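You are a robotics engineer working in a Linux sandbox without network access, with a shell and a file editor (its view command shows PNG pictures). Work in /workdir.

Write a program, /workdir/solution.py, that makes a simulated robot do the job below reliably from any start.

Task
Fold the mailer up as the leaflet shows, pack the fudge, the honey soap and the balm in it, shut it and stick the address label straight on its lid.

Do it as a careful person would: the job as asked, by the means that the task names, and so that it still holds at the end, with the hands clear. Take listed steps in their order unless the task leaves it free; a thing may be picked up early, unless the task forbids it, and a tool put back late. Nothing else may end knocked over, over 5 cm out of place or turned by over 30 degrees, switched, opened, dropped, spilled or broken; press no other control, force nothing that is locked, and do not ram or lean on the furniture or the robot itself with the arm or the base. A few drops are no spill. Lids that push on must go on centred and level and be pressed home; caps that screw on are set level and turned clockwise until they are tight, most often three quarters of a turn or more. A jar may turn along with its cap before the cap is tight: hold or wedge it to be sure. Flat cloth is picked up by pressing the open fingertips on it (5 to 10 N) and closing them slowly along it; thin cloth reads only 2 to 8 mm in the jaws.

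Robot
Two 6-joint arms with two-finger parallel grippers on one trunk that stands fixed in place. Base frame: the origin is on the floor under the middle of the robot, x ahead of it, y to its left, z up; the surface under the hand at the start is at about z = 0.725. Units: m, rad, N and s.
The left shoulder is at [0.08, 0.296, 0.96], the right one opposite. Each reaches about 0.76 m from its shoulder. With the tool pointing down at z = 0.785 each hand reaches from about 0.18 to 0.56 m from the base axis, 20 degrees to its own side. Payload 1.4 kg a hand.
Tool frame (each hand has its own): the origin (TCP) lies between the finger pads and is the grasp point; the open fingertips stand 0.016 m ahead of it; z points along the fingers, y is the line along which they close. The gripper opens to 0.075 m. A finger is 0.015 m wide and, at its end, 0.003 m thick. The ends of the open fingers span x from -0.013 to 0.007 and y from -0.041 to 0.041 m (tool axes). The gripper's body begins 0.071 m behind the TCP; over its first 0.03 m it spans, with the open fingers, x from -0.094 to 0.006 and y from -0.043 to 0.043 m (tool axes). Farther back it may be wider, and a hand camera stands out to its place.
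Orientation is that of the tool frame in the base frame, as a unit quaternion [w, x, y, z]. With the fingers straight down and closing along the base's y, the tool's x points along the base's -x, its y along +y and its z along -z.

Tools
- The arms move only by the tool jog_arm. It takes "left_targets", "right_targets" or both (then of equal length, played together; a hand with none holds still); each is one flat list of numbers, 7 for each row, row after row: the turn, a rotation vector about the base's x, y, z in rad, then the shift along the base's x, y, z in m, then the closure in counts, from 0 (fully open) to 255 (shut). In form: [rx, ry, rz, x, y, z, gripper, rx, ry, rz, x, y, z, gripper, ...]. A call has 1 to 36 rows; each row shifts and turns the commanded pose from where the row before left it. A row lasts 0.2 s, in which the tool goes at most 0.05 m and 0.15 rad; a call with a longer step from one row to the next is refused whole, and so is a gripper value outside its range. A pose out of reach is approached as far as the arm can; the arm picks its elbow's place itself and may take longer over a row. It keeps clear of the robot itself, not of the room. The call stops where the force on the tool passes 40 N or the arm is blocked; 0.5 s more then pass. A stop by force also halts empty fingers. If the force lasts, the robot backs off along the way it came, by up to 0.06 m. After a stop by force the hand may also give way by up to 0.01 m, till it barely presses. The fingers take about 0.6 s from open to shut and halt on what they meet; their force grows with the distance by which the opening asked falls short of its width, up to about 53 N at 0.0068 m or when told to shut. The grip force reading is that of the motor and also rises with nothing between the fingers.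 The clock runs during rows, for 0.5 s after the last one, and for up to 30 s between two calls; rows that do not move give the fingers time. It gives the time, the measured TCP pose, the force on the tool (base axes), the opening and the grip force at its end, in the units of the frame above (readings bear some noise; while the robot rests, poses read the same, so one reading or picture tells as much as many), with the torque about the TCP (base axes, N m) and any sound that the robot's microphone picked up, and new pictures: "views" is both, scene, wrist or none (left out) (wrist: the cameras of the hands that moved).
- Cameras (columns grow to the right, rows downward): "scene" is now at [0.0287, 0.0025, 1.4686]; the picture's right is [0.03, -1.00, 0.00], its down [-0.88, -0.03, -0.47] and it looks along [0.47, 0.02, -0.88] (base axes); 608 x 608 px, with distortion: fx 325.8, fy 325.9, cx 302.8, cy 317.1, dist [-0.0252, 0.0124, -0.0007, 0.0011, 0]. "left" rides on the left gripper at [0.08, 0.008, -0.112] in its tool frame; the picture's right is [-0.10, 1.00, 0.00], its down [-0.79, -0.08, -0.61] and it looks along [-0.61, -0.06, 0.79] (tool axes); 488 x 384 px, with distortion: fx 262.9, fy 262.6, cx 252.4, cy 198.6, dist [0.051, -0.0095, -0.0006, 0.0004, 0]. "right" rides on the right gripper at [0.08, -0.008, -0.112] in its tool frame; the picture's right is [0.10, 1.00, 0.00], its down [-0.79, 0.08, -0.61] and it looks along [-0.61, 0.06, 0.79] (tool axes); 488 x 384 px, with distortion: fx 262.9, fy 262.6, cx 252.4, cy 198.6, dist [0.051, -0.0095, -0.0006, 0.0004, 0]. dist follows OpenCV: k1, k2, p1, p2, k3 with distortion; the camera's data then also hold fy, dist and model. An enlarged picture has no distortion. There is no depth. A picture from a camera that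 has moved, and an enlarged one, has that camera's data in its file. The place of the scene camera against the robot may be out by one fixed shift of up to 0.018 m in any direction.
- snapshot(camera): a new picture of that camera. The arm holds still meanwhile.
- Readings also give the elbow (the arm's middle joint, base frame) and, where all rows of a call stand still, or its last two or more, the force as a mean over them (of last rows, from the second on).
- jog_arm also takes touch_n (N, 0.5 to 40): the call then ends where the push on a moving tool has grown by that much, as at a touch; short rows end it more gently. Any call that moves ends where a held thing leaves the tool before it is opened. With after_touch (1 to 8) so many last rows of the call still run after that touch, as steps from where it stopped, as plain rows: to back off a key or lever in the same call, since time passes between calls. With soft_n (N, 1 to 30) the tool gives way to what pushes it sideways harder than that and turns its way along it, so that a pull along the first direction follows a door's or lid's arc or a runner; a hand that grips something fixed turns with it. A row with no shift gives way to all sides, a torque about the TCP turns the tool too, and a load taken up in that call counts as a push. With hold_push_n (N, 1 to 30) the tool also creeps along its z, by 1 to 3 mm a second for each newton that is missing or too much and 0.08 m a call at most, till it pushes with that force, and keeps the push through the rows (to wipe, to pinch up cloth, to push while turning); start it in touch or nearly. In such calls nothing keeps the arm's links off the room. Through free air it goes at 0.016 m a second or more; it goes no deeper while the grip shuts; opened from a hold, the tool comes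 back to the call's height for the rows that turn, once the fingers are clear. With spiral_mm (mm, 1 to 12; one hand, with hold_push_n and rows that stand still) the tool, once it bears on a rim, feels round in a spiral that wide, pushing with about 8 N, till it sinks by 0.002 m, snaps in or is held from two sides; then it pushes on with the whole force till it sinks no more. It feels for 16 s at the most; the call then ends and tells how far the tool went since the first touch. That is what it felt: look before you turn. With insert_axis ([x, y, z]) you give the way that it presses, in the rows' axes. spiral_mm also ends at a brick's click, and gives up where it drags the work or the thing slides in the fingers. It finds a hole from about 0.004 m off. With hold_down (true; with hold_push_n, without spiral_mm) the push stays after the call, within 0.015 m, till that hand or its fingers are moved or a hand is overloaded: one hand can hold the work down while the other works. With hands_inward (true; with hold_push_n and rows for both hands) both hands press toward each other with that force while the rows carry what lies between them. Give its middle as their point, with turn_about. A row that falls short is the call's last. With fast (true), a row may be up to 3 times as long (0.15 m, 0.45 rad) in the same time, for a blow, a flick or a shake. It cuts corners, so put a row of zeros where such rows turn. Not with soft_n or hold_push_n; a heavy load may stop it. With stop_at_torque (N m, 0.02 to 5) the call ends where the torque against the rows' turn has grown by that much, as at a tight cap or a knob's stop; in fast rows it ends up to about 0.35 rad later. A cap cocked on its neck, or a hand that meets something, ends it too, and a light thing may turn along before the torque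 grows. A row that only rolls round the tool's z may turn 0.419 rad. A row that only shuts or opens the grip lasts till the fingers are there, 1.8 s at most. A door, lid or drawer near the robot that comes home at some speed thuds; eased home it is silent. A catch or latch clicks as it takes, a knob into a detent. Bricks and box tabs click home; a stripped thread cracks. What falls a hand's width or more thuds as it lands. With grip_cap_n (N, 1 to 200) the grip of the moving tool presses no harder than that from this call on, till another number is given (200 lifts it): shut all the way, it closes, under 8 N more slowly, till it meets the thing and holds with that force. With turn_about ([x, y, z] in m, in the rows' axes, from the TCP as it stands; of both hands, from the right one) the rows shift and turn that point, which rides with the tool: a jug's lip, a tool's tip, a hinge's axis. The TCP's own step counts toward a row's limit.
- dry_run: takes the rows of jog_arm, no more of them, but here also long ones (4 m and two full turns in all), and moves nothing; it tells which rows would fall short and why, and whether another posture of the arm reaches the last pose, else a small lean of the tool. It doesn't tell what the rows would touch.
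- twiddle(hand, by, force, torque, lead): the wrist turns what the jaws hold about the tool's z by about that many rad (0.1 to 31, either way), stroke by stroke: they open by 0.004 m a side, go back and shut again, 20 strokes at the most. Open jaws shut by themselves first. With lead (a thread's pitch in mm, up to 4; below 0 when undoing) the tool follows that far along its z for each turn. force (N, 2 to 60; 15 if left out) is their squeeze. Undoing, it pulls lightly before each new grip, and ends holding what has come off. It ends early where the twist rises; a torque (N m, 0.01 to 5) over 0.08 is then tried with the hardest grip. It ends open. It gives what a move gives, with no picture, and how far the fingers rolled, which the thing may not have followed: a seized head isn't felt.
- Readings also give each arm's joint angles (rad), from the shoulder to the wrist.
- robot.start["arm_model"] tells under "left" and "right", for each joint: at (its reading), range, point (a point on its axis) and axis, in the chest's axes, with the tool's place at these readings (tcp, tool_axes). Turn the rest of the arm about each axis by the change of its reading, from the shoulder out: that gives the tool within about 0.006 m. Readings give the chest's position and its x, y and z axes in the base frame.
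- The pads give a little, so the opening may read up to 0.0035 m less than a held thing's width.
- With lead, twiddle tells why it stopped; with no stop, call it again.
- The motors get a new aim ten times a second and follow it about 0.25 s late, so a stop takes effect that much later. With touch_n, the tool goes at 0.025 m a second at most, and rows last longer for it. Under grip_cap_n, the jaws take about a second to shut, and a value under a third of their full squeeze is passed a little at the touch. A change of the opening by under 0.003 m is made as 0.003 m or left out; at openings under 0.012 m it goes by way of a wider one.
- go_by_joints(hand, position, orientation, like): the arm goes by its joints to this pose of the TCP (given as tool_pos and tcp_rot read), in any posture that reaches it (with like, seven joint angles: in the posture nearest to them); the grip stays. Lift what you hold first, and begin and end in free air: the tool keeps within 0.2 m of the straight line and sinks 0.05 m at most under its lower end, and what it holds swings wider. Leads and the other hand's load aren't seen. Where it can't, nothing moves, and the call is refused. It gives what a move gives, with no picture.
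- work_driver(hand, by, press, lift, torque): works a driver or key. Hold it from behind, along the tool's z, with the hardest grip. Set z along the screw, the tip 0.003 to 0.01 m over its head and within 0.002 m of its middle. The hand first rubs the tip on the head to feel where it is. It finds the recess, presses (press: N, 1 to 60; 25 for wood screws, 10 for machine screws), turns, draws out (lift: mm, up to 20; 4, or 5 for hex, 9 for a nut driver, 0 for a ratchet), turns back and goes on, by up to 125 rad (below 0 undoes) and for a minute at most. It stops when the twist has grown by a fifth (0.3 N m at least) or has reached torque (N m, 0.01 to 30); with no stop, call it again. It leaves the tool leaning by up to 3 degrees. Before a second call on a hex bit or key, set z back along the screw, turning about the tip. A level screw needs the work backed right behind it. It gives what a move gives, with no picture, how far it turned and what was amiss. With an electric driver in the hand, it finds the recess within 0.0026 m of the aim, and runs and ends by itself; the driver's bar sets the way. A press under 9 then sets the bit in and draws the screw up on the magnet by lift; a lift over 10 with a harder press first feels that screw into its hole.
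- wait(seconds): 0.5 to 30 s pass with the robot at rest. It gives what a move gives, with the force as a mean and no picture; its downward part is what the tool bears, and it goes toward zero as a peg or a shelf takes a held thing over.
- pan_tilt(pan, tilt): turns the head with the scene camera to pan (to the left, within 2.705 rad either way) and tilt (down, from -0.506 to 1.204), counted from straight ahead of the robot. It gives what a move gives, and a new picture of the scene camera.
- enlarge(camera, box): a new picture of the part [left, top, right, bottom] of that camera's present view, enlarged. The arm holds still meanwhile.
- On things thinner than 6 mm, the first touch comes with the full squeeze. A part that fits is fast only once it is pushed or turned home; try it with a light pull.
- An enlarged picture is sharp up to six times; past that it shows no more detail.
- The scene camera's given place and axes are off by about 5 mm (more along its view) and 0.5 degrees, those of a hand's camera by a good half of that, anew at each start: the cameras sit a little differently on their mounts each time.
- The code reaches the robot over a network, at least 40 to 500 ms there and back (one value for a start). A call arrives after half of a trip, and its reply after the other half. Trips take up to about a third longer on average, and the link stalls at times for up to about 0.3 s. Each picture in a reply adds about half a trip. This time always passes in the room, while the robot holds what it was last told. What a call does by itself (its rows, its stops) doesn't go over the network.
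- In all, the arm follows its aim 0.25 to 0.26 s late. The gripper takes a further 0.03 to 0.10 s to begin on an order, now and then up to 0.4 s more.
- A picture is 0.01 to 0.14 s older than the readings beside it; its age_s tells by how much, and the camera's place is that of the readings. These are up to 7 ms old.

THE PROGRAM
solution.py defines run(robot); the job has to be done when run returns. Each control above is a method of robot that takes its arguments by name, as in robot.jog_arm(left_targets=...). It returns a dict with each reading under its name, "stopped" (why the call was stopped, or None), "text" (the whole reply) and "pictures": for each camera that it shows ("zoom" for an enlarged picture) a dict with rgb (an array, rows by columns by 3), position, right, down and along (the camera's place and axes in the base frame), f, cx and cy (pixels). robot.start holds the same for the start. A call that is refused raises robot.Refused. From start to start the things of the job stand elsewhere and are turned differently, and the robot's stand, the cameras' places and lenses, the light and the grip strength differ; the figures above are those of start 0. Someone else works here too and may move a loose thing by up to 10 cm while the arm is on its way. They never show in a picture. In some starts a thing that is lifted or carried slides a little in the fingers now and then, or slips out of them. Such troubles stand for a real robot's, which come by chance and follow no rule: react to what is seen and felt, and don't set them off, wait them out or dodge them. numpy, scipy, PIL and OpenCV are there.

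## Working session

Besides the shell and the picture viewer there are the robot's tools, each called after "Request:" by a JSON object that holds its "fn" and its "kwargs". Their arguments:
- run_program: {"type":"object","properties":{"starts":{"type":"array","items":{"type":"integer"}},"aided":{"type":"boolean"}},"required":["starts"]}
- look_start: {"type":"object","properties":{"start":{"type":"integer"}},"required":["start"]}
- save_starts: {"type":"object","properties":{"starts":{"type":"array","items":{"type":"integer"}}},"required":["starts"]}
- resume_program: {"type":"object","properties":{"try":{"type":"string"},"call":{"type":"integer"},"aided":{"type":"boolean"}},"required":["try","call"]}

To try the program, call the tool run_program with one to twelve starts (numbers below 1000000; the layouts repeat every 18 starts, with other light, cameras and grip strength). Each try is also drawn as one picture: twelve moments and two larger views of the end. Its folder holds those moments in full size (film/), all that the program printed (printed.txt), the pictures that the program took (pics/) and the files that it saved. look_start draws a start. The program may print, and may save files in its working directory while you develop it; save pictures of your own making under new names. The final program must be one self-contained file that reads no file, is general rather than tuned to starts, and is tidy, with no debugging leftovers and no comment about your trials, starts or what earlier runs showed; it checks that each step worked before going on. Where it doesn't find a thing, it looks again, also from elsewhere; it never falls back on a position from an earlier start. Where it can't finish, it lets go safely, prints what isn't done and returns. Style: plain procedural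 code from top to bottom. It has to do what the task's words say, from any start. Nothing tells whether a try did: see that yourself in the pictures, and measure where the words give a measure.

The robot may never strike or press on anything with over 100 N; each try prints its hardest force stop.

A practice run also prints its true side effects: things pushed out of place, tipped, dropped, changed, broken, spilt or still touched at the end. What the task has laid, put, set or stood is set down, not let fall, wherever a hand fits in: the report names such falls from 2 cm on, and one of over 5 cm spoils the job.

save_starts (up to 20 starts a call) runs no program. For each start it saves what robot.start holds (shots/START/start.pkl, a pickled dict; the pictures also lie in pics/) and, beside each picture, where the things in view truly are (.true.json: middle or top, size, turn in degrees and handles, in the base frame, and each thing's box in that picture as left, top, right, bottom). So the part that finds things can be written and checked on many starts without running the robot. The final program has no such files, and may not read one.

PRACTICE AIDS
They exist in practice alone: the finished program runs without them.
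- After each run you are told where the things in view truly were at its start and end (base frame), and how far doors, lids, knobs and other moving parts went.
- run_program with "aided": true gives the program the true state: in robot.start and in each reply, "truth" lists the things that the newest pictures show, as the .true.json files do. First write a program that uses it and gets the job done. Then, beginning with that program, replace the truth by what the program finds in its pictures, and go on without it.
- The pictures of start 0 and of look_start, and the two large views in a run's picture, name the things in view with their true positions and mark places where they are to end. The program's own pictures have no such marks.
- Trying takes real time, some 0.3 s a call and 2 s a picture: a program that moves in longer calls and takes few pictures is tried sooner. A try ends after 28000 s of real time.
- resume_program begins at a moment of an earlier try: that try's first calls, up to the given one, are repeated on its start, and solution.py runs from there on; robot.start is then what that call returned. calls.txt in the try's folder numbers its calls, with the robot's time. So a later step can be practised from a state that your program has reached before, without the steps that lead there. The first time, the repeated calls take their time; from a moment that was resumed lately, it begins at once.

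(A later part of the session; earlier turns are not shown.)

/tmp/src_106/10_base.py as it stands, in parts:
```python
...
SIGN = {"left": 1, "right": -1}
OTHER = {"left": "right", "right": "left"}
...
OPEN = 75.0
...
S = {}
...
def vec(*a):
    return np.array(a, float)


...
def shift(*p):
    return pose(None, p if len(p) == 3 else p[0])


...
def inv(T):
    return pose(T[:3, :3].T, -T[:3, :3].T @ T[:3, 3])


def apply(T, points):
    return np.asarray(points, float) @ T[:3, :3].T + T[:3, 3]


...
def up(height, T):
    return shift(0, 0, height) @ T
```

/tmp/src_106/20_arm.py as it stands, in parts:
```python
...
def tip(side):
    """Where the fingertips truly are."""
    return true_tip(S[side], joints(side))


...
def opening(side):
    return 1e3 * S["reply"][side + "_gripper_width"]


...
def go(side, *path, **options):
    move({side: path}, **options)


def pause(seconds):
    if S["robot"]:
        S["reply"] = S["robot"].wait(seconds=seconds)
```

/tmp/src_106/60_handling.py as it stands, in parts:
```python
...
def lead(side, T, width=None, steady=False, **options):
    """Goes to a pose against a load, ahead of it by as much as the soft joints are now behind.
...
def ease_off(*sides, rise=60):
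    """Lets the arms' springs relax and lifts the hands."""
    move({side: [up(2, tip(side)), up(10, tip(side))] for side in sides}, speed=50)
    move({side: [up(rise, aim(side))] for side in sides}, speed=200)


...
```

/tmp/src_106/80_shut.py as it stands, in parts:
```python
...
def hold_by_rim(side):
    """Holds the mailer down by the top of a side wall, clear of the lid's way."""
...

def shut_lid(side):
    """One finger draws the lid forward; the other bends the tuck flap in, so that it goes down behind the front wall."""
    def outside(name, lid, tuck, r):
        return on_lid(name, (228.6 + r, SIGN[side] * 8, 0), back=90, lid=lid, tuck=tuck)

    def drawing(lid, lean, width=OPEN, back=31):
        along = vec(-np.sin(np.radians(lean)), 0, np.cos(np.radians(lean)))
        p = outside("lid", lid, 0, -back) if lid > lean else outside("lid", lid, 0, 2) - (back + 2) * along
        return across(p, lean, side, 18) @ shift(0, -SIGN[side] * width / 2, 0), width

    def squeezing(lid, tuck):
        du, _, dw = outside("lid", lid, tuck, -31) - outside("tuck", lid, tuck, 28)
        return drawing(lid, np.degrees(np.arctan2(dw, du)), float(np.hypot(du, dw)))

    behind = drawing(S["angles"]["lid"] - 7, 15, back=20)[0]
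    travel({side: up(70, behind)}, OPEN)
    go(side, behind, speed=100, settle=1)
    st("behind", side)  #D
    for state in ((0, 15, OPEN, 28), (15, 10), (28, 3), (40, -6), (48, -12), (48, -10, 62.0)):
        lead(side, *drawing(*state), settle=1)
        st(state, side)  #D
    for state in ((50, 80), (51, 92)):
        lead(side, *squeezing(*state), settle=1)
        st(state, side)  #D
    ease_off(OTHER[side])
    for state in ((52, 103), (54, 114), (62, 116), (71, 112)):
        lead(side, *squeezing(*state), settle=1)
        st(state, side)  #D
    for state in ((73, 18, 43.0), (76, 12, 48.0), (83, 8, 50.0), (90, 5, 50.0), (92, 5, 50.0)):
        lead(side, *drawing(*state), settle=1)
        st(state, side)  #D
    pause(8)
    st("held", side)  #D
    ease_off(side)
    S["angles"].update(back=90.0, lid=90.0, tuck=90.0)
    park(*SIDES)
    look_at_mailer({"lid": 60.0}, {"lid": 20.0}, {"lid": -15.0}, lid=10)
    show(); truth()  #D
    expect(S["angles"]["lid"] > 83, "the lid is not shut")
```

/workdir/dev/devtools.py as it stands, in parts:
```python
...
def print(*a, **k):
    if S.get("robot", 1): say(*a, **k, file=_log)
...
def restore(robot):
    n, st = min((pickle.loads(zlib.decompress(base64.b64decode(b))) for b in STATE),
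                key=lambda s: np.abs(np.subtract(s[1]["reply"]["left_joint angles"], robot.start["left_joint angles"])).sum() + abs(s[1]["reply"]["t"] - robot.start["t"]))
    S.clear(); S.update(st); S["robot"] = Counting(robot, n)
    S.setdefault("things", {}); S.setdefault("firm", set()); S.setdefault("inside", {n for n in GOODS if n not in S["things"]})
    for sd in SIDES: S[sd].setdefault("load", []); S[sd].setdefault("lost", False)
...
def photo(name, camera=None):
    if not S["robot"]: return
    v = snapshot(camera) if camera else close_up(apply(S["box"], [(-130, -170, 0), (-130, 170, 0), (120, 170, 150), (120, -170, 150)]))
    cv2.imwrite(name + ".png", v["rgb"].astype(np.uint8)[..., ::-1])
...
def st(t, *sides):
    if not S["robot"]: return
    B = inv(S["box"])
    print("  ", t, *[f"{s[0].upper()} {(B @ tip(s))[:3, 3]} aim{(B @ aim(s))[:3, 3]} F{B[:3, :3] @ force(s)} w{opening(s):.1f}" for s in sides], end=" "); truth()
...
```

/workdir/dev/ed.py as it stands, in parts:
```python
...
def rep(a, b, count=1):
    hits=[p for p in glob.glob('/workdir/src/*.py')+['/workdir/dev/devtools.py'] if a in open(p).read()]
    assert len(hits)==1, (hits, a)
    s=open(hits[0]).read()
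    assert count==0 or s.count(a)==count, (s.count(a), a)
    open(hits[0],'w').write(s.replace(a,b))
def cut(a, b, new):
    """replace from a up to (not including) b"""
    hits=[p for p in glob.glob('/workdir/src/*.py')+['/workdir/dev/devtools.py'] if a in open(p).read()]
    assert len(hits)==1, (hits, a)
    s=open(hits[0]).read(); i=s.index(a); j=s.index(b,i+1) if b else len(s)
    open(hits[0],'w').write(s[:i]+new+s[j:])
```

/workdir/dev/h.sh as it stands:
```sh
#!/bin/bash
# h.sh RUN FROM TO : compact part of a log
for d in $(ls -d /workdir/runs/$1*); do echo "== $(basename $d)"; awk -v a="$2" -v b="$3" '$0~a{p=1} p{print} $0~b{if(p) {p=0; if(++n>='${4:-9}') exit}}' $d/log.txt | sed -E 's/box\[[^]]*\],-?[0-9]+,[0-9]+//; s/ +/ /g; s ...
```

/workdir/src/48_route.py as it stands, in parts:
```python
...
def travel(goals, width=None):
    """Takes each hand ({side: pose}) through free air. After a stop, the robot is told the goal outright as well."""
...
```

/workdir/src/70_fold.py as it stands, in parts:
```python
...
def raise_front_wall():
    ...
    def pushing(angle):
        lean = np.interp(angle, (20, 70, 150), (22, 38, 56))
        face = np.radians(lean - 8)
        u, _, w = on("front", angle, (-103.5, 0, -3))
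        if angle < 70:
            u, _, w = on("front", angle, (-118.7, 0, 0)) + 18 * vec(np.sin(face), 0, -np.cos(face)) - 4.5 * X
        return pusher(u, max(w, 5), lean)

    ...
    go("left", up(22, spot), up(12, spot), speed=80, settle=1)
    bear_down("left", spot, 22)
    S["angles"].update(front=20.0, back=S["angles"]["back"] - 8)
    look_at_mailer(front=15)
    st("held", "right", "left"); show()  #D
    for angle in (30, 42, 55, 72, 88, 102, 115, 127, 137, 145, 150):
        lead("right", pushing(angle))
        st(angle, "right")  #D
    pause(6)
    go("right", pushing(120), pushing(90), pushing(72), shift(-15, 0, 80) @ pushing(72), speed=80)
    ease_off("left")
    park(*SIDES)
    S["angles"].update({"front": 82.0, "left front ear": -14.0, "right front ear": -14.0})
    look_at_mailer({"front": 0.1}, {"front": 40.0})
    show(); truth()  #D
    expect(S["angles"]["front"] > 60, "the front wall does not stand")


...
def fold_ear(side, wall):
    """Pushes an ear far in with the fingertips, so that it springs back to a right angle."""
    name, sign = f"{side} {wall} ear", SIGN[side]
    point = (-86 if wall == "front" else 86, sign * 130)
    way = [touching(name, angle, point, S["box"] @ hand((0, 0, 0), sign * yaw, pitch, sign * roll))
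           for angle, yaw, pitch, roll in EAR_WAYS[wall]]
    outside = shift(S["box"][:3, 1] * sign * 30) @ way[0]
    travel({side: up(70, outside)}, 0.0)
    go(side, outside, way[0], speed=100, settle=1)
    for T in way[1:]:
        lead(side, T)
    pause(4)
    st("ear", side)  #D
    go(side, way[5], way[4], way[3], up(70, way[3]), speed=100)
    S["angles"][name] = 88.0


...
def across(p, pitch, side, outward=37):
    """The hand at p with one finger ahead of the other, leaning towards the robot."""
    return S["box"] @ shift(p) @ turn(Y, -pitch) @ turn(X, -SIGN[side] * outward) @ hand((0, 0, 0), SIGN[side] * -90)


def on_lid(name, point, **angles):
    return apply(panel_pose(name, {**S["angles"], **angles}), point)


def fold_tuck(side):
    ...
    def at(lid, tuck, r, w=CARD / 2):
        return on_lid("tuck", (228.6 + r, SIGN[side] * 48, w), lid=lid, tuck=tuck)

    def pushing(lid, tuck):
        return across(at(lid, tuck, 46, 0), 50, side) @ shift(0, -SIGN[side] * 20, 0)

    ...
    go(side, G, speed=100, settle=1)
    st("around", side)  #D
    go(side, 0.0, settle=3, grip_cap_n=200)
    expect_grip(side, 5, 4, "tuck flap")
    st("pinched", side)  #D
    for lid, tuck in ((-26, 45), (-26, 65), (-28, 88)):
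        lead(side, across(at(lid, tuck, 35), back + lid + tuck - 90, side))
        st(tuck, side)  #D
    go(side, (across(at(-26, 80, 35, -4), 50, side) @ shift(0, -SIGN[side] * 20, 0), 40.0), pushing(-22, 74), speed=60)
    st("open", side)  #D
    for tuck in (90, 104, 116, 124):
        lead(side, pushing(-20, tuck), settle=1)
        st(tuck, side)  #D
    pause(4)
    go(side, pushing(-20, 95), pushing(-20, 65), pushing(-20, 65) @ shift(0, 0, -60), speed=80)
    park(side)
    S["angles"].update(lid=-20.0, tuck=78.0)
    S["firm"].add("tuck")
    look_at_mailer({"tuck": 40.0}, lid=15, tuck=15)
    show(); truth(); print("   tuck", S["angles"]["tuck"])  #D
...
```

```bash
cd /workdir; dev/h.sh 110_start3 "MARK balm" "MARK tuck" 1 210 | sed -E 's/ (Lbe|Lfe|Li|Lo|Lt|Rbe|Rfe|Ri|Ro|Rt|F)=[-0-9]+//g'; dev/h.sh 110_start5 "MARK balm" "MARK tuck" 1 210 | sed -E 's/ (Lbe|Lfe|Li|Lo|Lt|Rbe|Rfe|Ri|Ro|Rt|F)=[-0-9]+//g';  dev/h.sh 110_start5 "MARK lwing" "MARK shut" 1 210 | sed -E 's/ (Lbe|Lfe|Li|Lo|Lt|Rbe|Rfe|Ri|Ro|Rt|F)=[-0-9]+//g'; dev/h.sh 100_start0 "MARK balm" "MARK tuck" 1 210 | sed -E 's/ (Lbe|Lfe|Li|Lo|Lt|Rbe|Rfe|Ri|Ro|Rt|F)=[-0-9]+//g'; dev/h.sh 100_start0 "MARK lwing" "MARK shut" 1 210 | sed -E 's/ (Lbe|Lfe|Li|Lo|Lt|Rbe|Rfe|Ri|Ro|Rt|F)=[-0-9]+//g'
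```

```text
== 110_start3
cpu 1.7 MARK balm call 521 t 1073.8
 look 0.0 False
 wall L [-35.5 91.5 40.5] aim[-46. 96.9 34. ] F[-0.4 0.1 12.7] w9.0 T 526 B=89 Lw=31 L=-26
 SEEN [411.2 5. ] 3.3 lw=34 l=-26
 around R [116. -47.1 192.7] aim[118.3 -48. 191.4] F[-4.2 -2.1 -1.1] w60.3 T 528 Lw=31 L=-26 T=-1
 pinched R [113.2 -46.5 191.9] aim[118.3 -48. 191.4] F[1.5 0. 2.7] w2.9 T 529 Lw=31 L=-30 T=43
 45 R [97.6 -46.4 196.2] aim[97.8 -49.5 195.5] F[4. 1.2 2.4] w2.9 T 530 Lw=31 L=-24 T=43
 65 R [84.6 -48.6 192.4] aim[82.5 -51.4 189.3] F[2.9 1.6 2.3] w2.9 T 531 Lw=31 L=-23 T=61
 88 R [76.6 -48.2 181.4] aim[75.5 -51. 175.5] F[-0.1 -0.4 3.5] w2.7 T 532 Lw=31 L=-24 T=84
 open R [52. -46.8 183.2] aim[49.4 -48. 179.8] F[3.3 1.7 -0.5] w39.8 T 533 Lw=31 L=-14 T=55
 90 R [42.7 -46.7 176.7] aim[35.7 -49.2 165.4] F[1.2 0.2 2.2] w39.8 T 534 Lw=31 L=-13 T=64
 104 R [42.7 -46.1 170. ] aim[28.2 -50.8 147. ] F[0.4 -0.8 6.2] w40.2 T 535 Lw=31 L=-13 T=74
 116 R [38.6 -46.1 153.8] aim[19.8 -53.3 126.2] F[0.8 -1. 5.9] w40.2 T 536 L=-14 T=110
 124 R [20.7 -53.9 119.7] aim[16.7 -55.6 114.8] F[0.2 0.2 1.7] w39.7 T 537 L=-25
 look 0.0 False
 SEEN [412.7 4.5] 3.4 lw=34 l=-23
T 541 B=90 Lw=32 L=-25
 tuck 80.7998617496763
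 look 0.0 False
cpu 1.3 MARK tuck call 546 t 1135.1
== 110_start5
cpu 1.7 MARK balm call 552 t 919.5
 look 0.0009 False
 wall L [-33.7 92.5 40.6] aim[-44.1 98.4 34.2] F[1. -1.5 11.1] w9.0 T 557 B=89 Lw=27 L=-26
 SEEN [426.1 7.3] 4.5 lw=29 l=-26
 around R [117.5 -48.1 193.6] aim[118.5 -48. 191.3] F[-3.5 -0.9 1.5] w59.6 T 559 Lw=27 L=-26 Rw=-1 T=-1
 pinched R [114. -46.9 192.8] aim[118.5 -48. 191.3] F[0.7 -0.8 2.9] w3.8 T 560 Lw=27 L=-31 Rw=-1 T=41
 45 R [98.9 -46.7 197.3] aim[97.4 -49.1 194.6] F[4.6 1.4 3.4] w3.6 T 561 Lw=27 L=-25 Rw=-1 T=43
 65 R [85.7 -46.7 193.4] aim[80.8 -50.8 187. ] F[3.8 0.5 2.9] w3.4 T 562 Lw=27 L=-24 Rw=-1 T=61
 88 R [77.1 -48.8 181.6] aim[73.4 -52. 171.5] F[0.3 0.4 4.2] w2.1 T 563 Lw=27 L=-25 Rw=-1 T=86
 open R [53.3 -46.8 185.7] aim[49.4 -48. 179.8] F[4.2 2. -0.4] w40.1 T 564 Lw=27 L=-15 Rw=-1 T=57
 90 R [44.7 -46.6 178.1] aim[34.3 -49.3 163. ] F[4.3 0.7 2. ] w40.3 T 565 Lw=27 L=-14 Rw=-1 T=67
 104 R [40.2 -47.3 167.5] aim[24.6 -51.1 143.3] F[-2. -2. 5.1] w40.3 T 566 L=-15 Rw=-1 T=85
 116 R [36.5 -46.8 149.3] aim[18.9 -52.3 124.8] F[-0.1 -0.8 6.4] w40.3 T 567 L=-14 Rw=-1 T=120
 124 R [22.1 -52.7 122.6] aim[18.2 -53.5 117.6] F[-0.2 0.1 1.9] w39.9 T 568 L=-26 Rw=-1
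 look 0.0013 False
 SEEN [427. 7.1] 4.5 lw=30 l=-24
T 572 B=90 Lw=27 L=-26
 tuck 79.21978372593502
 look 0.0013 False
cpu 1.3 MARK tuck call 577 t 971.5
== 110_start5
cpu 1.3 MARK lwing call 639 t 1088.9
 rim L [-11.1 91.9 65.6] aim[-9.8 99.8 56.3] F[-0.7 0.7 9.8] w0.0 T 643 B=90 Lw=94 L=-13 T=63
 behind R [62.2 -8.6 140.7] aim[64.5 -8. 137.8] F[-0.3 0.8 2.1] w75.0 T 645 Lw=94 L=-8 Rw=95 T=81
 (0, 15, 75.0, 28) R [33.5 -7.7 134.5] aim[31.8 -7.2 134.3] F[1.6 1. -0.6] w75.0 T 646 Lw=94 L=-3 Rw=95 T=71
 (15, 10) R [4.6 -7.2 135.6] aim[-1.1 -7.6 133.7] F[5.5 3.2 -1. ] w75.0 T 647 Lw=94 L=10 Rw=95 T=71
 (28, 3) R [-13.3 -8.1 134.1] aim[-22.4 -8.6 131. ] F[-1.9 -2.3 0. ] w75.0 T 648 Lw=94 L=23 Rw=95 T=71
 (40, -6) R [-23.5 -7.5 134.1] aim[-39.3 -8.5 127.7] F[-2.5 -4.1 8.2] w75.2 T 649 Lw=94 L=30 Rw=95 T=69
 (48, -12) R [-24.9 -9.6 133.4] aim[-53.1 -8.7 121.2] F[-1. -4. 22.4] w75.2 T 650 Lw=94 L=28 Rw=95 T=68
 (48, -10, 62.0) R [-5.6 -5.3 119. ] aim[-59.8 -7.5 111.8] F[5.1 -3.2 15.7] w62.8 T 651 Lw=94 L=16 Rw=95 T=112
 (50, 80) R [-52.3 -5.3 109.4] aim[-80.6 -12.5 108.3] F[8.9 1. 5.1] w48.7 T 652 Lw=94 L=46 Rw=95 T=122
 (51, 92) R [-49.7 -7.1 109.4] aim[-53.6 -15.9 105.9] F[2.9 3.5 2.6] w43.5 T 653 Lw=94 L=47 Rw=95 T=123
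 [stop] 656 stopped in row 3 (right hand): the held thing left the tool; the commanded pose is now the measured one
 (52, 103) R [-31.9 -15.3 106.8] aim[-27.5 -17. 105.8] F[-2.6 -1.2 2.8] w37.8 T 657 B=91 Lw=93 L=49 Rw=95 T=127
 (54, 114) R [-21.4 -11.9 104.8] aim[-18.5 -9.7 105.9] F[1.1 2.2 1.1] w33.4 T 658 Lw=93 L=51 Rw=95 T=134
 (62, 116) R [-25.5 -8.9 96. ] aim[-24.9 -5.9 96.7] F[1.2 1.4 1.9] w33.4 T 659 Lw=93 L=58 Rw=95 T=133
 (71, 112) R [-28.3 -6. 86.1] aim[-31.8 -5.1 82.1] F[0.4 -1. 3. ] w33.8 T 660 Lw=93 L=65 Rw=95 T=132
 (73, 18, 43.0) R [-33.9 -3.2 85. ] aim[-42.5 -7.1 78.3] F[-1.6 -1.4 2.8] w43.5 T 661 Lw=93 L=67 Rw=95 T=116
 (76, 12, 48.0) R [-39.5 -4.6 80.9] aim[-51.9 -11.9 74. ] F[-0.8 -1.6 3.7] w46.6 T 662 Lw=93 L=72 Rw=95 T=105
 (83, 8, 50.0) R [-47.7 -7.9 70.9] aim[-58.8 -15.4 65.8] F[-2.2 -2.2 3.5] w49.8 T 663 Lw=93 L=83 Rw=95 T=96
 (90, 5, 50.0) R [-49. -7.6 66.6] aim[-58.3 -15.3 58.7] F[-1.9 -2.4 9.3] w49.6 T 664 B=91 L=87 Rw=95 T=93
 (92, 5, 50.0) R [-48. -8.3 61.6] aim[-56.3 -15.9 52.7] F[-1.8 -1.9 13.3] w49.8 T 665 B=91 L=91 Rw=95 T=88
 held R [-48.5 -8.4 60.8] aim[-56.3 -15.9 52.7] F[-1.2 -0.8 12. ] w49.8 T 666 B=91 L=92 Rw=95 T=88
 look 0.181 False
 look 0.0 True
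 SEEN [395.8 36.3] -11.8 lw=95 l=92 rw=93
T 675 Lw=93
cpu 3.4 MARK shut call 675 t 1147.6
== 100_start0
cpu 1.8 MARK balm call 460 t 789.0
 place tuck_steps [422.5 11.4 0. ] 0.0 30 []
 look 0.0079 False
 wall L [-34.8 90.6 40.8] aim[-47.6 97.8 33.4] F[-0.8 0.7 10.7] w8.9 T 465 B=89 Lw=23 L=-25
 SEEN [440.4 8. ] 1.1 lw=25 l=-25
 around R [114.8 -35.3 193.3] aim[116.9 -35. 192.1] F[1.7 0.2 1.5] w60.0 T 467 Lw=23 L=-25 T=-1
 pinched R [113.4 -34.7 194.4] aim[116.9 -35. 192.1] F[-2.8 -0.9 1.3] w5.1 T 468 Lw=23 L=-31 T=37
 45 R [100.1 -33.5 197.6] aim[96.7 -35.3 193.8] F[4.8 1.8 5.8] w4.7 T 469 Lw=23 L=-26 T=40
 65 R [84.6 -34.2 191. ] aim[79.8 -36.7 185.1] F[2.1 1.8 2. ] w2.1 T 470 Lw=23 L=-25 T=65
 88 R [76.8 -33.4 180.6] aim[73.9 -37.2 171.6] F[-0.9 -2.4 3.8] w2.1 T 471 Lw=23 L=-26 T=87
 open R [52.9 -32.7 183.5] aim[49.4 -35. 179.8] F[3.3 2.3 -0.2] w40.1 T 472 Lw=23 L=-15 T=58
 90 R [43.1 -33.4 176.8] aim[34.9 -37.4 165.2] F[2.3 1.6 2. ] w40.3 T 473 Lw=23 L=-14 T=66
 104 R [40.7 -33. 169.4] aim[27.1 -39.3 146.7] F[-0.3 -2.2 4.5] w40.5 T 474 Lw=23 L=-15 T=79
 116 R [35.7 -33.5 150.7] aim[20.8 -41.9 126.3] F[-0.3 0.4 6.6] w40.5 T 475 L=-14 T=114
 124 R [36.4 -34.5 142.9] aim[20.9 -43.5 117.8] F[-0.5 0.6 6.7] w40.5 T 476 L=-13 T=130
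 look 0.0038 False
 SEEN [440.9 8. ] 1.0 lw=26 l=-19
T 480 B=90 Lw=23 L=-20
 look 0.0041 False
cpu 1.7 MARK tuck call 485 t 842.8
== 100_start0
cpu 2.4 MARK lwing call 538 t 942.0
 place lid_steps [398.5 -18.6 0. ] 0.0 30 []
 rim L [-10.9 91.6 65. ] aim[-11.8 100.4 54.4] F[-3.8 1.2 9.7] w0.0 T 543 B=90 Lw=96 L=-13 T=75
 behind R [65.8 -9. 139.5] aim[65.9 -8. 137.3] F[-0.6 -1. 0.3] w74.9 T 545 Lw=96 L=-13 Rw=94 T=75
 (0, 15, 75.0, 28) R [32.8 -7.1 134.5] aim[29.5 -7.1 134.8] F[3.7 2.8 0.5] w74.9 T 546 Lw=96 L=-3 Rw=94 T=75
 (15, 10) R [3.7 -7.2 134.2] aim[-2.5 -8.2 134.2] F[4.2 2.1 -0.3] w74.9 T 547 Lw=96 L=10 Rw=94 T=75
 (28, 3) R [-13.9 -9. 134.7] aim[-22.9 -9. 132.8] F[-1.9 -2.2 -0.1] w74.9 T 548 Lw=96 L=20 Rw=94 T=75
 (40, -6) R [-25.2 -8. 133. ] aim[-39.4 -8. 129. ] F[-2. -3.4 6.1] w75.0 T 549 Lw=96 L=30 Rw=94 T=74
 (48, -12) R [-25.3 -8.7 133.6] aim[-51.5 -7.9 123.2] F[-0.9 -3.5 19.1] w75.0 T 550 Lw=96 L=28 Rw=94 T=73
 [stop] 551 stopped in row 2 (right hand): the held thing left the tool; the commanded pose is now the measured one
 (48, -10, 62.0) R [-45.5 -8.2 112.7] aim[-57.7 -7.5 113.5] F[4.3 -1. 3.4] w63.5 T 552 Lw=95 L=46 Rw=94 T=90
 (50, 80) R [-43.1 -7.7 115.6] aim[-38.8 -7.6 115. ] F[1.5 0.9 1.7] w47.1 T 553 Lw=95 L=44 Rw=94 T=111
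 (51, 92) R [-34.6 -9.1 112.4] aim[-20.9 -7.8 113.6] F[0.6 3.3 3.2] w43.5 T 554 Lw=95 L=42 Rw=94 T=125
 (52, 103) R [-19.5 -7.3 111.6] aim[-14. -7.1 112.7] F[1.5 2.4 1.7] w37.6 T 557 B=91 Lw=95 L=41 Rw=94 T=133
 (54, 114) R [-20.9 -7.5 107.3] aim[-17.5 -7.8 108.1] F[1.2 2.1 2.6] w34.0 T 558 B=91 Lw=95 L=44 Rw=94 T=138
 (62, 116) R [-26. -6.7 97.1] aim[-24.5 -8.6 96.4] F[1.6 1. 2.8] w34.0 T 559 B=91 Lw=95 L=53 Rw=94 T=138
 (71, 112) R [-29.6 -5.2 85.8] aim[-30.9 -10. 80.9] F[-1.5 0.4 5. ] w34.2 T 560 B=91 Lw=95 L=62 Rw=94 T=138
 (73, 18, 43.0) R [-31.9 -5.5 85.1] aim[-40.4 -12.7 77.4] F[-2.1 -1.4 4.1] w41.8 T 561 Lw=95 L=64 Rw=94 T=126
 (76, 12, 48.0) R [-38.9 -5.5 80.6] aim[-51.9 -15.3 73. ] F[-0.8 -1.6 4.6] w48.5 T 562 Lw=95 L=69 Rw=94 T=113
 (83, 8, 50.0) R [-43.7 -7.1 74.7] aim[-59.4 -17.8 65.4] F[-2.2 -1.6 6.6] w49.0 T 563 Lw=95 L=76 Rw=94 T=108
 (90, 5, 50.0) R [-47. -7.1 66. ] aim[-63. -18.6 55. ] F[-1.5 -0.1 12.7] w49.4 T 564 B=91 L=86 Rw=94 T=98
 (92, 5, 50.0) R [-47.4 -7.6 63.8] aim[-63.1 -19.6 49.7] F[-1.3 -1.6 21.7] w49.2 T 565 B=91 L=86 Rw=94 T=96
 held R [-47.3 -6.5 64.4] aim[-63.1 -19.6 49.7] F[-1.2 -1.4 22.5] w49.0 T 566 B=91 L=86 Rw=94 T=95
 look 0.0009 False
 SEEN [426.3 3.5] -9.6 lw=98 l=90 rw=98
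T 573 
cpu 1.3 MARK shut call 573 t 1003.7
```

```bash
cd /workdir; sed -n '291,300p' runs/110_start3/log.txt | cut -c1-230; sed -n '/MARK lwing/,/MARK shut/p' runs/100_start0/log.txt | cut -c1-200 | head -14; cat dev/build.py | head -60
```

```text
   rim L [-11.   92.5  64.3] aim[-11.3 100.5  55.6] F[-2.7  1.3  9.6] w0.0 T 603  box[401, 4, 726],-86,0 B=90 F=90 Lbe=90 Lfe=90 Li=88 Lw=97 Lo=90 Lt=91 L=-12 T=63
   behind R [ 62.8  -7.5 141.1] aim[ 62.9  -8.  138.4] F[ 0.6 -0.8  1.4] w74.9 T 605  box[401, 4, 726],-86,0 F=90 Lbe=90 Lfe=90 Li=88 Lw=97 Lo=90 Lt=91 L=-12 Rw=95 T=63
   (0, 15, 75.0, 28) R [ 31.9  -7.8 135.1] aim[ 29.5  -8.5 134.3] F[ 3.5  1.1 -0.8] w75.0 T 606  box[401, 4, 726],-86,0 Lbe=90 Lfe=90 Li=88 Lw=97 Lo=90 Lt=91 L=-2 Rw=95 Rt=92 T=63
   (15, 10) R [  4.3  -7.5 135.2] aim[ -1.7  -8.9 133.1] F[ 3.3  1.5 -0.7] w75.0 T 607  box[401, 4, 726],-86,0 Lbe=90 Lfe=90 Li=88 Lw=97 Lo=90 Lt=91 L=10 Rw=95 Rt=92 T=63
   (28, 3) R [-12.9  -9.1 133.8] aim[-22.6  -9.4 130.8] F[-0.5 -1.5  1.1] w75.0 T 608  box[400, 4, 726],-86,0 Lbe=90 Lfe=90 Li=88 Lw=97 Lo=90 Lt=91 L=22 Rw=95 Rt=92 T=63
   (40, -6) R [-22.8  -8.2 132.6] aim[-39.9  -8.2 127.7] F[-2.8 -2.5  7.4] w75.0 T 609  box[400, 4, 726],-86,0 Lbe=90 Lfe=90 Li=88 Lw=97 Lo=90 Lt=91 L=29 Rw=95 Rt=92 T=61
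   (48, -12) R [-22.9 -10.3 132.5] aim[-54.3  -7.6 123.1] F[ 0.5 -3.  22.8] w75.2 T 610  box[400, 4, 726],-86,0 Lbe=90 Lfe=90 Li=88 Lw=97 Lo=90 Lt=91 L=27 Rw=95 Rt=92 T=60
   [stop] 611 stopped in row 2 (right hand): the held thing left the tool; the commanded pose is now the measured one
   (48, -10, 62.0) R [-28.8  -5.7 114.1] aim[-62.9  -5.7 114.8] F[11.7 -0.6  4. ] w62.7 T 612  box[351, 2, 726],-92,0 B=91 Lbe=90 Lfe=90 Li=88 Lw=97 Lo=90 Lt=91 L=-1 Rw=95 T=76
   (50, 80) R [-26.4  -6.8 112.9] aim[-60.4  -8.3 114.8] F[ 3.9 -4.1  4.8] w54.2 T 613  box[342, 2, 727],-92,0 B=91 Lbe=90 Lfe=90 Li=88 Lw=97 Lo=90 Lt=91 L=-9 Rw=95 T=82
cpu 2.4 MARK lwing call 538 t 942.0
  place lid_steps [398.5 -18.6   0. ] 0.0 30 []
   rim L [-10.9  91.6  65. ] aim[-11.8 100.4  54.4] F[-3.8  1.2  9.7] w0.0 T 543  box[419, 10, 726],-89,0 B=90 F=89 Lbe=90 Lfe=90 Li=88 Lw=96 Lo=90 Lt=91 L=-13 T=75
   behind R [ 65.8  -9.  139.5] aim[ 65.9  -8.  137.3] F[-0.6 -1.   0.3] w74.9 T 545  box[419, 10, 726],-89,0 F=90 Lbe=90 Lfe=90 Li=88 Lw=96 Lo=90 Lt=91 L=-13 Rw=94 T=75
   (0, 15, 75.0, 28) R [ 32.8  -7.1 134.5] aim[ 29.5  -7.1 134.8] F[3.7 2.8 0.5] w74.9 T 546  box[419, 10, 726],-89,0 Lbe=90 Lfe=90 Li=88 Lw=96 Lo=90 Lt=91 L=-3 Rw=94 Rt=92 T=75
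   (15, 10) R [  3.7  -7.2 134.2] aim[ -2.5  -8.2 134.2] F[ 4.2  2.1 -0.3] w74.9 T 547  box[419, 10, 726],-89,0 Lbe=90 Lfe=90 Li=88 Lw=96 Lo=90 Lt=91 L=10 Rw=94 Rt=92 T=75
   (28, 3) R [-13.9  -9.  134.7] aim[-22.9  -9.  132.8] F[-1.9 -2.2 -0.1] w74.9 T 548  box[416, 9, 726],-91,0 Lbe=90 Lfe=90 Li=88 Lw=96 Lo=90 Lt=91 L=20 Rw=94 Rt=92 T=75
   (40, -6) R [-25.2  -8.  133. ] aim[-39.4  -8.  129. ] F[-2.  -3.4  6.1] w75.0 T 549  box[416, 9, 726],-91,0 Lbe=90 Lfe=90 Li=88 Lw=96 Lo=90 Lt=91 L=30 Rw=94 Rt=92 T=74
   (48, -12) R [-25.3  -8.7 133.6] aim[-51.5  -7.9 123.2] F[-0.9 -3.5 19.1] w75.0 T 550  box[416, 9, 726],-91,0 Lbe=90 Lfe=90 Li=88 Lw=96 Lo=90 Lt=91 L=28 Rw=94 Rt=92 T=73
   [stop] 551 stopped in row 2 (right hand): the held thing left the tool; the commanded pose is now the measured one
   (48, -10, 62.0) R [-45.5  -8.2 112.7] aim[-57.7  -7.5 113.5] F[ 4.3 -1.   3.4] w63.5 T 552  box[396, 8, 726],-102,0 Lbe=90 Lfe=90 Li=88 Lw=95 Lo=90 Lt=91 L=46 Rw=94 Rt=92 T=90
   (50, 80) R [-43.1  -7.7 115.6] aim[-38.8  -7.6 115. ] F[1.5 0.9 1.7] w47.1 T 553  box[392, 8, 726],-104,0 Lbe=90 Lfe=90 Li=88 Lw=95 Lo=90 Lt=91 L=44 Rw=94 Rt=92 T=111
   (51, 92) R [-34.6  -9.1 112.4] aim[-20.9  -7.8 113.6] F[0.6 3.3 3.2] w43.5 T 554  box[392, 8, 726],-104,0 Lbe=90 Lfe=90 Li=88 Lw=95 Lo=90 Lt=91 L=42 Rw=94 Rt=92 T=125
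   (52, 103) R [-19.5  -7.3 111.6] aim[-14.   -7.1 112.7] F[1.5 2.4 1.7] w37.6 T 557  box[407, 9, 726],-101,0 B=91 F=90 Lfe=90 Lw=95 Lo=90 Lt=91 L=41 Rw=94 Rt=92 T=133
#!/usr/bin/env python3
"""build.py EXPERIMENT [RUN MARK]  -> solution.py"""
import os,sys,glob,pickle,zlib,base64
src=''.join(open(f).read() for f in sorted(glob.glob('/workdir/src/*.py')))
if sys.argv[1]=='final': open('/workdir/solution.py','w').write(''.join(l for l in src.splitlines(True) if not l.rstrip().endswith('#D')));sys.exit()
src+=open('/workdir/dev/devtools.py').read()
if len(sys.argv)>2:
    B=[]
    for run,mark in zip(sys.argv[2::2],sys.argv[3::2]):
        d=glob.glob(f'/workdir/runs/{run}*')[0]
        b=open(f'{d}/state_{mark}.pkl','rb').read();B.append(base64.b64encode(zlib.compress(b)));print('resume',d.split('/')[-1],'call',pickle.loads(b)[0])
    src+='STATE=%r\n'%B
src+='V=%s\n'%os.environ.get('V','None')
src+=open(f'/workdir/dev/{sys.argv[1]}.py').read()
compile(src,'s','exec')
open('/workdir/solution.py','w').write(src)
import symtable, builtins
def undefined(src):
    top=symtable.symtable(src,'s','exec'); known={s.get_name() for s in top.get_symbols() if s.is_assigned() or s.is_imported() or s.is_namespace()}|set(dir(builtins))|{'STATE'}
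    def walk(t):
        for s in t.get_symbols():
            if s.is_global() and s.is_referenced() and s.get_name() not in known: print('UNDEFINED',s.get_name(),'in',t.get_name())
        for c in t.get_children(): walk(c)
    walk(top)
undefined(src)
```

```bash
cd /workdir; cat > dev/x40.py <<'E'
def run(robot):
    restore(robot)
    side = "right"
    hold_by_rim("left")
    def one(lid, lean, back=31):
        p = on_lid("lid", (228.6 - back, -8, 0), back=90, lid=lid)
        return across(p, lean, side, 18) @ shift(0, 37.5, 0)
    def outside(name, lid, tuck, r):
        return on_lid(name, (228.6 + r, SIGN[side] * 8, 0), back=90, lid=lid, tuck=tuck)
    def drawing(lid, lean, width=OPEN, back=31):
        along = vec(-np.sin(np.radians(lean)), 0, np.cos(np.radians(lean)))
        p = outside("lid", lid, 0, -back) if lid > lean else outside("lid", lid, 0, 2) - (back + 2) * along
        return across(p, lean, side, 18) @ shift(0, -SIGN[side] * width / 2, 0), width
    def ori():
        R = (inv(S["box"]) @ tip(side)); print("      z", 100 * R[:3, 2], "fingers", apply(R, [(0, -opening(side) / 2, 0), (0, opening(side) / 2, 0)]).round(1).tolist(), S["reply"]["right_gripper_force"], np.round(S["reply"]["right_torque"], 2).tolist())
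    behind = drawing(S["angles"]["lid"] - 7, 15, back=20)[0]
    travel({side: up(70, behind)}, OPEN)
    go(side, behind, speed=100, settle=1)
    for state in ((0, 15, OPEN, 28), (15, 10), (28, 3), (34, -2), (40, -6), (44, -9)):
        lead(side, *drawing(*state), settle=1)
        st(state, side); ori()
        if state[0] in (28, 44): photo(f"p{state[0]}"); photo(f"l{state[0]}", "left"); photo(f"r{state[0]}", "right")
E
python dev/build.py x40 110_start3 lwing
```

```text
resume 110_start3 call 599
```

Request:
{"fn": "resume_program", "kwargs": {"try": "110_start3", "call": 599, "aided": true}}

```text
start 3: the program ran to its end; ended at 1288 s after 20 calls; force stops 0; side effects: gift lid is still touched; gift flap is still touched; gift left roll is still touched; picture: runs/111_start3/film.png
truly, at the start (base frame, m): mailer middle [0.273, -0.121, 0.726], turned -97.0 degrees; fudge middle [0.429, 0.136, 0.734], turned -81.0 degrees; mailer inside top [0.277, -0.121, 0.728], turned -97.0 degrees; honey soap middle [0.207, 0.241, 0.734], turned 128.0 degrees; balm middle [0.36, 0.41, 0.734], turned 176.0 degrees; address label middle [0.34, -0.417, 0.8], turned -118.0 degrees; mailer back wall middle [0.36, -0.131, 0.726], turned to -0.0 degrees (shut 90.0, open 0.0); mailer lid middle [0.446, -0.141, 0.726], turned to -0.0 degrees (shut 90.0, open 0.0); mailer right back ear middle [0.345, -0.245, 0.726], turned to 0.0 degrees (shut 90.0, open 0.0); mailer left back ear middle [0.372, -0.017, 0.726], turned to 0.0 degrees (shut 90.0, open 0.0); mailer right lid wing middle [0.434, -0.246, 0.726], turned to 0.0 degrees (shut 90.0, open 0.0); mailer left lid wing middle [0.459, -0.037, 0.726], turned to 0.0 degrees (shut 90.0,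 open 0.0); mailer right outer wall middle [0.258, -0.245, 0.726], turned to -0.0 degrees (shut 90.0, open 0.0); mailer tuck flap middle [0.528, -0.151, 0.726], turned to -0.0 degrees (shut 90.0, open 0.0); mailer left outer wall middle [0.287, 0.003, 0.726], turned to -0.0 degrees (shut 90.0, open 0.0); mailer left inner wall middle [0.296, 0.072, 0.726], turned to 0.0 degrees (shut 90.0, open 0.0)
truly, at the end (base frame, m): mailer middle [0.401, 0.004, 0.726], turned -86.0 degrees; fudge middle [0.408, -0.041, 0.737], turned 5.0 degrees; mailer inside top [0.405, 0.004, 0.728], turned -86.0 degrees; honey soap middle [0.407, 0.006, 0.737], turned 6.0 degrees; balm middle [0.405, 0.053, 0.737], turned 91.0 degrees; mailer tuck flap middle [0.372, 0.002, 0.884], turned to 59.6 degrees (shut 90.0, open 0.0); mailer left wall top middle [0.395, 0.093, 0.789], turned to 91.2 degrees (shut 90.0, open 0.0); mailer left lid wing middle [0.403, 0.084, 0.825], turned to 96.7 degrees (shut 90.0, open 0.0); mailer left outer wall middle [0.395, 0.097, 0.758], turned to 90.4 degrees (shut 90.0, open 0.0); mailer left inner wall middle [0.395, 0.09, 0.758], turned to 88.1 degrees (shut 90.0, open 0.0); mailer lid middle [0.428, 0.006, 0.837], turned to 29.4 degrees (shut 90.0, open 0.0); mailer right lid wing middle [0.413, -0.075, 0.825], turned to 94.8 degrees (shut 90.0, open 0.0); mailer right wall top middle [0.407, -0.086, 0.789], turned to 92.3 degrees (shut 90.0, open 0.0); mailer front wall middle [0.344, 0.0, 0.758], turned to 89.6 degrees (shut 90.0, open 0.0); mailer back wall middle [0.457, 0.008, 0.758], turned to 91.2 degrees (shut 90.0, open 0.0); mailer right inner wall middle [0.407, -0.082, 0.758], turned to 87.0 degrees (shut 90.0, open 0.0)
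truly, parts that move: mailer back wall turns from 90 (shut) to 0 (open) degrees: -0 at the start, -0.1 to 152 on the way, 91.2 at the end; mailer lid turns from 90 (shut) to 0 (open) degrees: -0 at the start, -49.4 to 30.5 on the way, 29.4 at the end; mailer right back ear turns from 90 (shut) to 0 (open) degrees: 0 at the start, -26.1 to 148.4 on the way, 89.5 at the end; mailer left back ear turns from 90 (shut) to 0 (open) degrees: 0 at the start, -42.2 to 149.3 on the way, 90 at the end; mailer right lid wing turns from 90 (shut) to 0 (open) degrees: 0 at the start, 0 to 161.8 on the way, 94.8 at the end; mailer left lid wing turns from 90 (shut) to 0 (open) degrees: 0 at the start, 0 to 161.9 on the way, 96.7 at the end; mailer right outer wall turns from 90 (shut) to 0 (open) degrees: -0 at the start, -0 to 90.4 on the way, 89.6 at the end; mailer tuck flap turns from 90 (shut) to 0 (open) degrees: -0 at the start, -1.2 to 110.2 on the way, 59.6 at the end
```

```bash
cd /workdir; cut -c1-250 runs/111_start3/log.txt | sed -E 's/ (Lbe|Lfe|Li|Lo|Lt|Rbe|Rfe|Ri|Ro|Rt)=[-0-9]+//g'; cat dev/m.py | head -20; python dev/m.py 3 520 p28 l28 r28 p44 l44 r44
```

```text
   rim L [-11.5  92.4  64.4] aim[-11.3 100.5  54.1] F[-2.6  2.3 10. ] w0.0 T 605  box[401, 4, 726],-86,0 B=90 F=90 Lw=97 L=-12 T=63
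   (0, 15, 75.0, 28) R [ 31.7  -8.6 134.5] aim[ 29.7  -8.3 134.8] F[ 4.4  2.7 -0.4] w74.9 T 608  box[401, 4, 726],-86,0 Lw=97 L=-2 Rw=95 T=63
      z [ 24.8  31.1 -91.7] fingers [[67.8, -8.4, 144.3], [-4.4, -8.8, 124.6]] 0.4 [-0.02, -0.05, -0.02]
   (15, 10) R [  4.2  -8.1 135.2] aim[ -1.3  -7.8 134.2] F[ 3.   1.8 -1.5] w75.0 T 609  box[401, 4, 726],-86,0 Lw=97 L=10 Rw=95 T=63
      z [ 17.9  31.  -93.4] fingers [[41.0, -8.1, 142.2], [-32.6, -8.2, 128.1]] 0.4 [-0.01, -0.04, 0.01]
   (28, 3) R [-12.9  -8.3 133.5] aim[-22.1  -7.8 131.8] F[-1.9 -1.9  1.4] w75.0 T 610  box[401, 4, 726],-86,0 Lw=97 L=23 Rw=95 T=63
      z [  7.2  30.6 -94.9] fingers [[24.5, -8.4, 136.3], [-50.3, -8.3, 130.7]] 0.6 [-0.05, -0.13, 0.0]
   (34, -2) R [-22.8  -8.4 132. ] aim[-32.9  -7.4 130.7] F[-1.9 -3.1  1.6] w75.0 T 614  box[401, 4, 726],-86,0 Lw=97 L=30 Rw=95 T=63
      z [ -3.1  31.  -95. ] fingers [[14.7, -8.5, 130.7], [-60.3, -8.3, 133.2]] 1.1 [-0.03, -0.18, -0.07]
   (40, -6) R [-23.6  -8.1 133.6] aim[-40.3  -7.  128.5] F[-2.5 -3.2  6.2] w75.0 T 615  box[401, 4, 726],-86,0 Lw=97 L=30 Rw=95 T=61
      z [ -6.6  30.8 -94.9] fingers [[13.8, -8.2, 131.0], [-61.1, -8.1, 136.2]] 0.9 [-0.05, -0.54, -0.05]
   (44, -9) R [-24.3  -8.9 133.5] aim[-50.5  -6.8 123.8] F[-1.6 -3.8 18.8] w75.2 T 616  box[401, 4, 726],-86,0 Lw=97 L=29 Rw=95 T=60
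      z [-10.7  30.2 -94.7] fingers [[13.0, -9.0, 129.2], [-61.7, -8.9, 137.7]] 1.4 [-0.12, -1.42, -0.12]
#!/usr/bin/env python3
"""montage: m.py out cols size run pics..."""
import sys,glob
from PIL import Image,ImageDraw
cols=int(sys.argv[1]);size=int(sys.argv[2]);fs=[]
last=sorted(glob.glob('/workdir/runs/*'))[-1]
for a in sys.argv[3:]:
    if a.startswith('r='): last=glob.glob('/workdir/runs/'+a[2:]+'*')[0];continue
    fs+=sorted(glob.glob(a if '/' in a else last+'/pics/'+a+'.png') or glob.glob(last+'/'+a+'.png'))
rows=(len(fs)+cols-1)//cols
ims=[Image.open(f).convert('RGB') for f in fs]
h=max(int(size*i.height/i.width) for i in ims)
W=Image.new('RGB',(cols*size,rows*h))
for i,(f,im) in enumerate(zip(fs,ims)):
    im=im.resize((size,int(size*im.height/im.width)),Image.LANCZOS);ImageDraw.Draw(im).text((3,3),f.split('/')[-1],fill=(255,0,255))
    W.paste(im,((i%cols)*size,(i//cols)*h))
W.save('/workdir/pics/m.png');print(len(fs),W.size)
6 (1560, 1040)
```

View /workdir/pics/m.png

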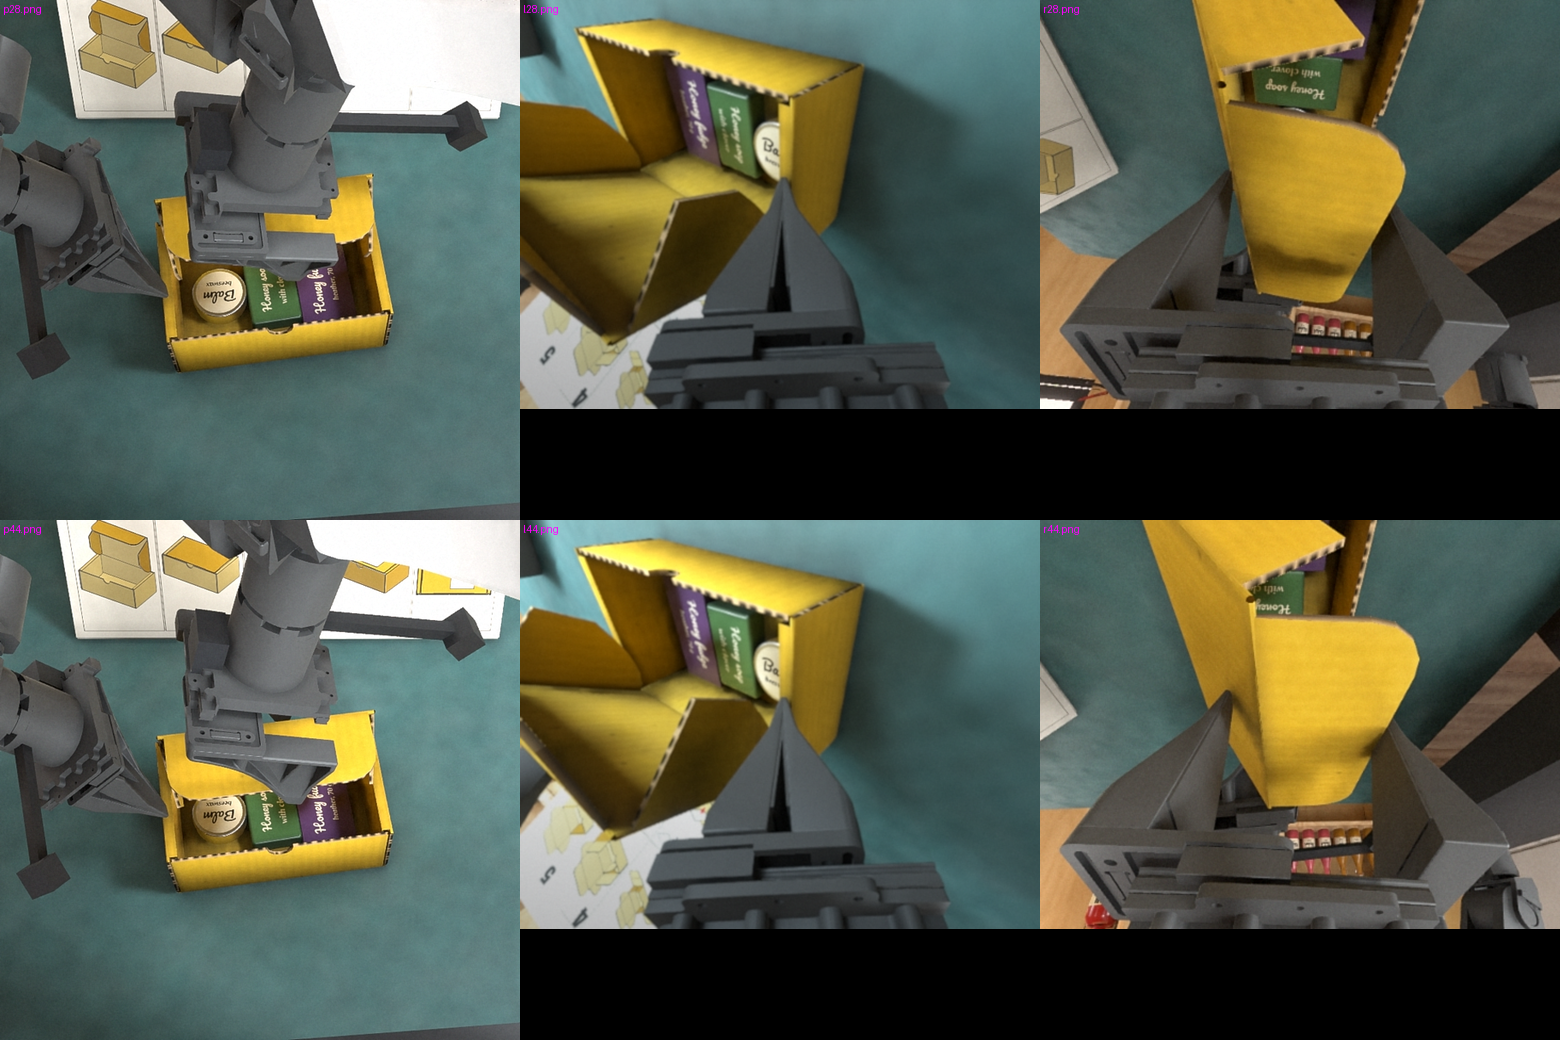

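```bash
cd /workdir; cp -r src /tmp/src_111; cd dev; cat > /tmp/e.py <<'E'
from ed import *
rep("""across(at(lid, tuck, 46, 0), 50, side)""", """across(at(lid, tuck, 36, 0), 50, side)""")
rep("""pushing(-22, 74), speed=60)""", """pushing(-24, 76), speed=60)""")
rep("""    for tuck in (90, 104, 116, 124):
        lead(side, pushing(-20, tuck), settle=1)""", """    for tuck in (92, 106, 118, 128, 134):
        lead(side, pushing(-22, tuck), settle=1)""")
rep("""    pause(4)
    go(side, pushing(-20, 95)""", """    pause(6)
    go(side, pushing(-20, 95)""")
cut("def shut_lid(side):", "    pause(8)\n    st(\"held\", side)", '''def shut_lid(side):
    """One finger draws the lid forward; the other bends the tuck flap in, so that it goes down behind the front wall."""
    def outside(name, lid, tuck, r):
        return on_lid(name, (228.6 + r, SIGN[side] * 8, 0), back=90, lid=lid, tuck=tuck)

    def drawing(lid, lean, width=OPEN):
        along = vec(-np.sin(np.radians(lean)), 0, np.cos(np.radians(lean)))
        p = outside("lid", lid, 0, -19) if lid > lean else outside("lid", lid, 0, 2) - 21 * along
        return across(p, lean, side, 18) @ shift(0, -SIGN[side] * width / 2, 0), width

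    def squeezing(lid, tuck):
        du, _, dw = outside("lid", lid, tuck, -19) - outside("tuck", lid, tuck, 28)
        return drawing(lid, np.degrees(np.arctan2(dw, du)), float(np.hypot(du, dw)))

    behind = drawing(S["angles"]["lid"] - 7, 15)[0]
    travel({side: up(70, behind)}, OPEN)
    go(side, behind, speed=100, settle=1)
    st("behind", side)  #D
    for state in ((0, 15), (15, 10), (28, 5), (40, 0), (48, -6), (50, -8, 52.0)):
        lead(side, *drawing(*state), settle=1)
        st(state, side)  #D
    for state in ((50, 78), (51, 92)):
        lead(side, *squeezing(*state), settle=1)
        st(state, side)  #D
    ease_off(OTHER[side])
    for state in ((52, 103), (54, 112), (62, 114), (71, 110)):
        lead(side, *squeezing(*state), settle=1)
        st(state, side)  #D
    for state in ((73, 22, 35.0), (76, 14, 40.0), (83, 8, 42.0), (90, 5, 42.0), (92, 5, 42.0)):
        lead(side, *drawing(*state), settle=1)
        st(state, side)  #D
''')
E
cat ed.py; python /tmp/e.py; cd ..; sed -n '/def shut_lid/,$p' src/80_shut.py | tail -14; V='("shut",1)' python dev/build.py r 110_start3 balm 110_start5 balm 110_start3 lwing
```

```text
"""tiny edit helper: from ed import rep"""
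import glob
def rep(a, b, count=1):
    hits=[p for p in glob.glob('/workdir/src/*.py')+['/workdir/dev/devtools.py'] if a in open(p).read()]
    assert len(hits)==1, (hits, a)
    s=open(hits[0]).read()
    assert count==0 or s.count(a)==count, (s.count(a), a)
    open(hits[0],'w').write(s.replace(a,b))
def cut(a, b, new):
    """replace from a up to (not including) b"""
    hits=[p for p in glob.glob('/workdir/src/*.py')+['/workdir/dev/devtools.py'] if a in open(p).read()]
    assert len(hits)==1, (hits, a)
    s=open(hits[0]).read(); i=s.index(a); j=s.index(b,i+1) if b else len(s)
    open(hits[0],'w').write(s[:i]+new+s[j:])
    for state in ((52, 103), (54, 114), (62, 116), (71, 112)):
        lead(side, *squeezing(*state), settle=1)
        st(state, side)  #D
    for state in ((73, 18, 43.0), (76, 12, 48.0), (83, 8, 50.0), (90, 5, 50.0), (92, 5, 50.0)):
        lead(side, *drawing(*state), settle=1)
        st(state, side)  #D
    pause(8)
    st("held", side)  #D
    ease_off(side)
    S["angles"].update(back=90.0, lid=90.0, tuck=90.0)
    park(*SIDES)
    look_at_mailer({"lid": 60.0}, {"lid": 20.0}, {"lid": -15.0}, lid=10)
    show(); truth()  #D
    expect(S["angles"]["lid"] > 83, "the lid is not shut")
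resume 110_start3 call 521
resume 110_start5 call 552
resume 110_start3 call 599Traceback (most recent call last):
  File "/tmp/e.py", line 1, in <module>
    from ed import *
ModuleNotFoundError: No module named 'ed'
```

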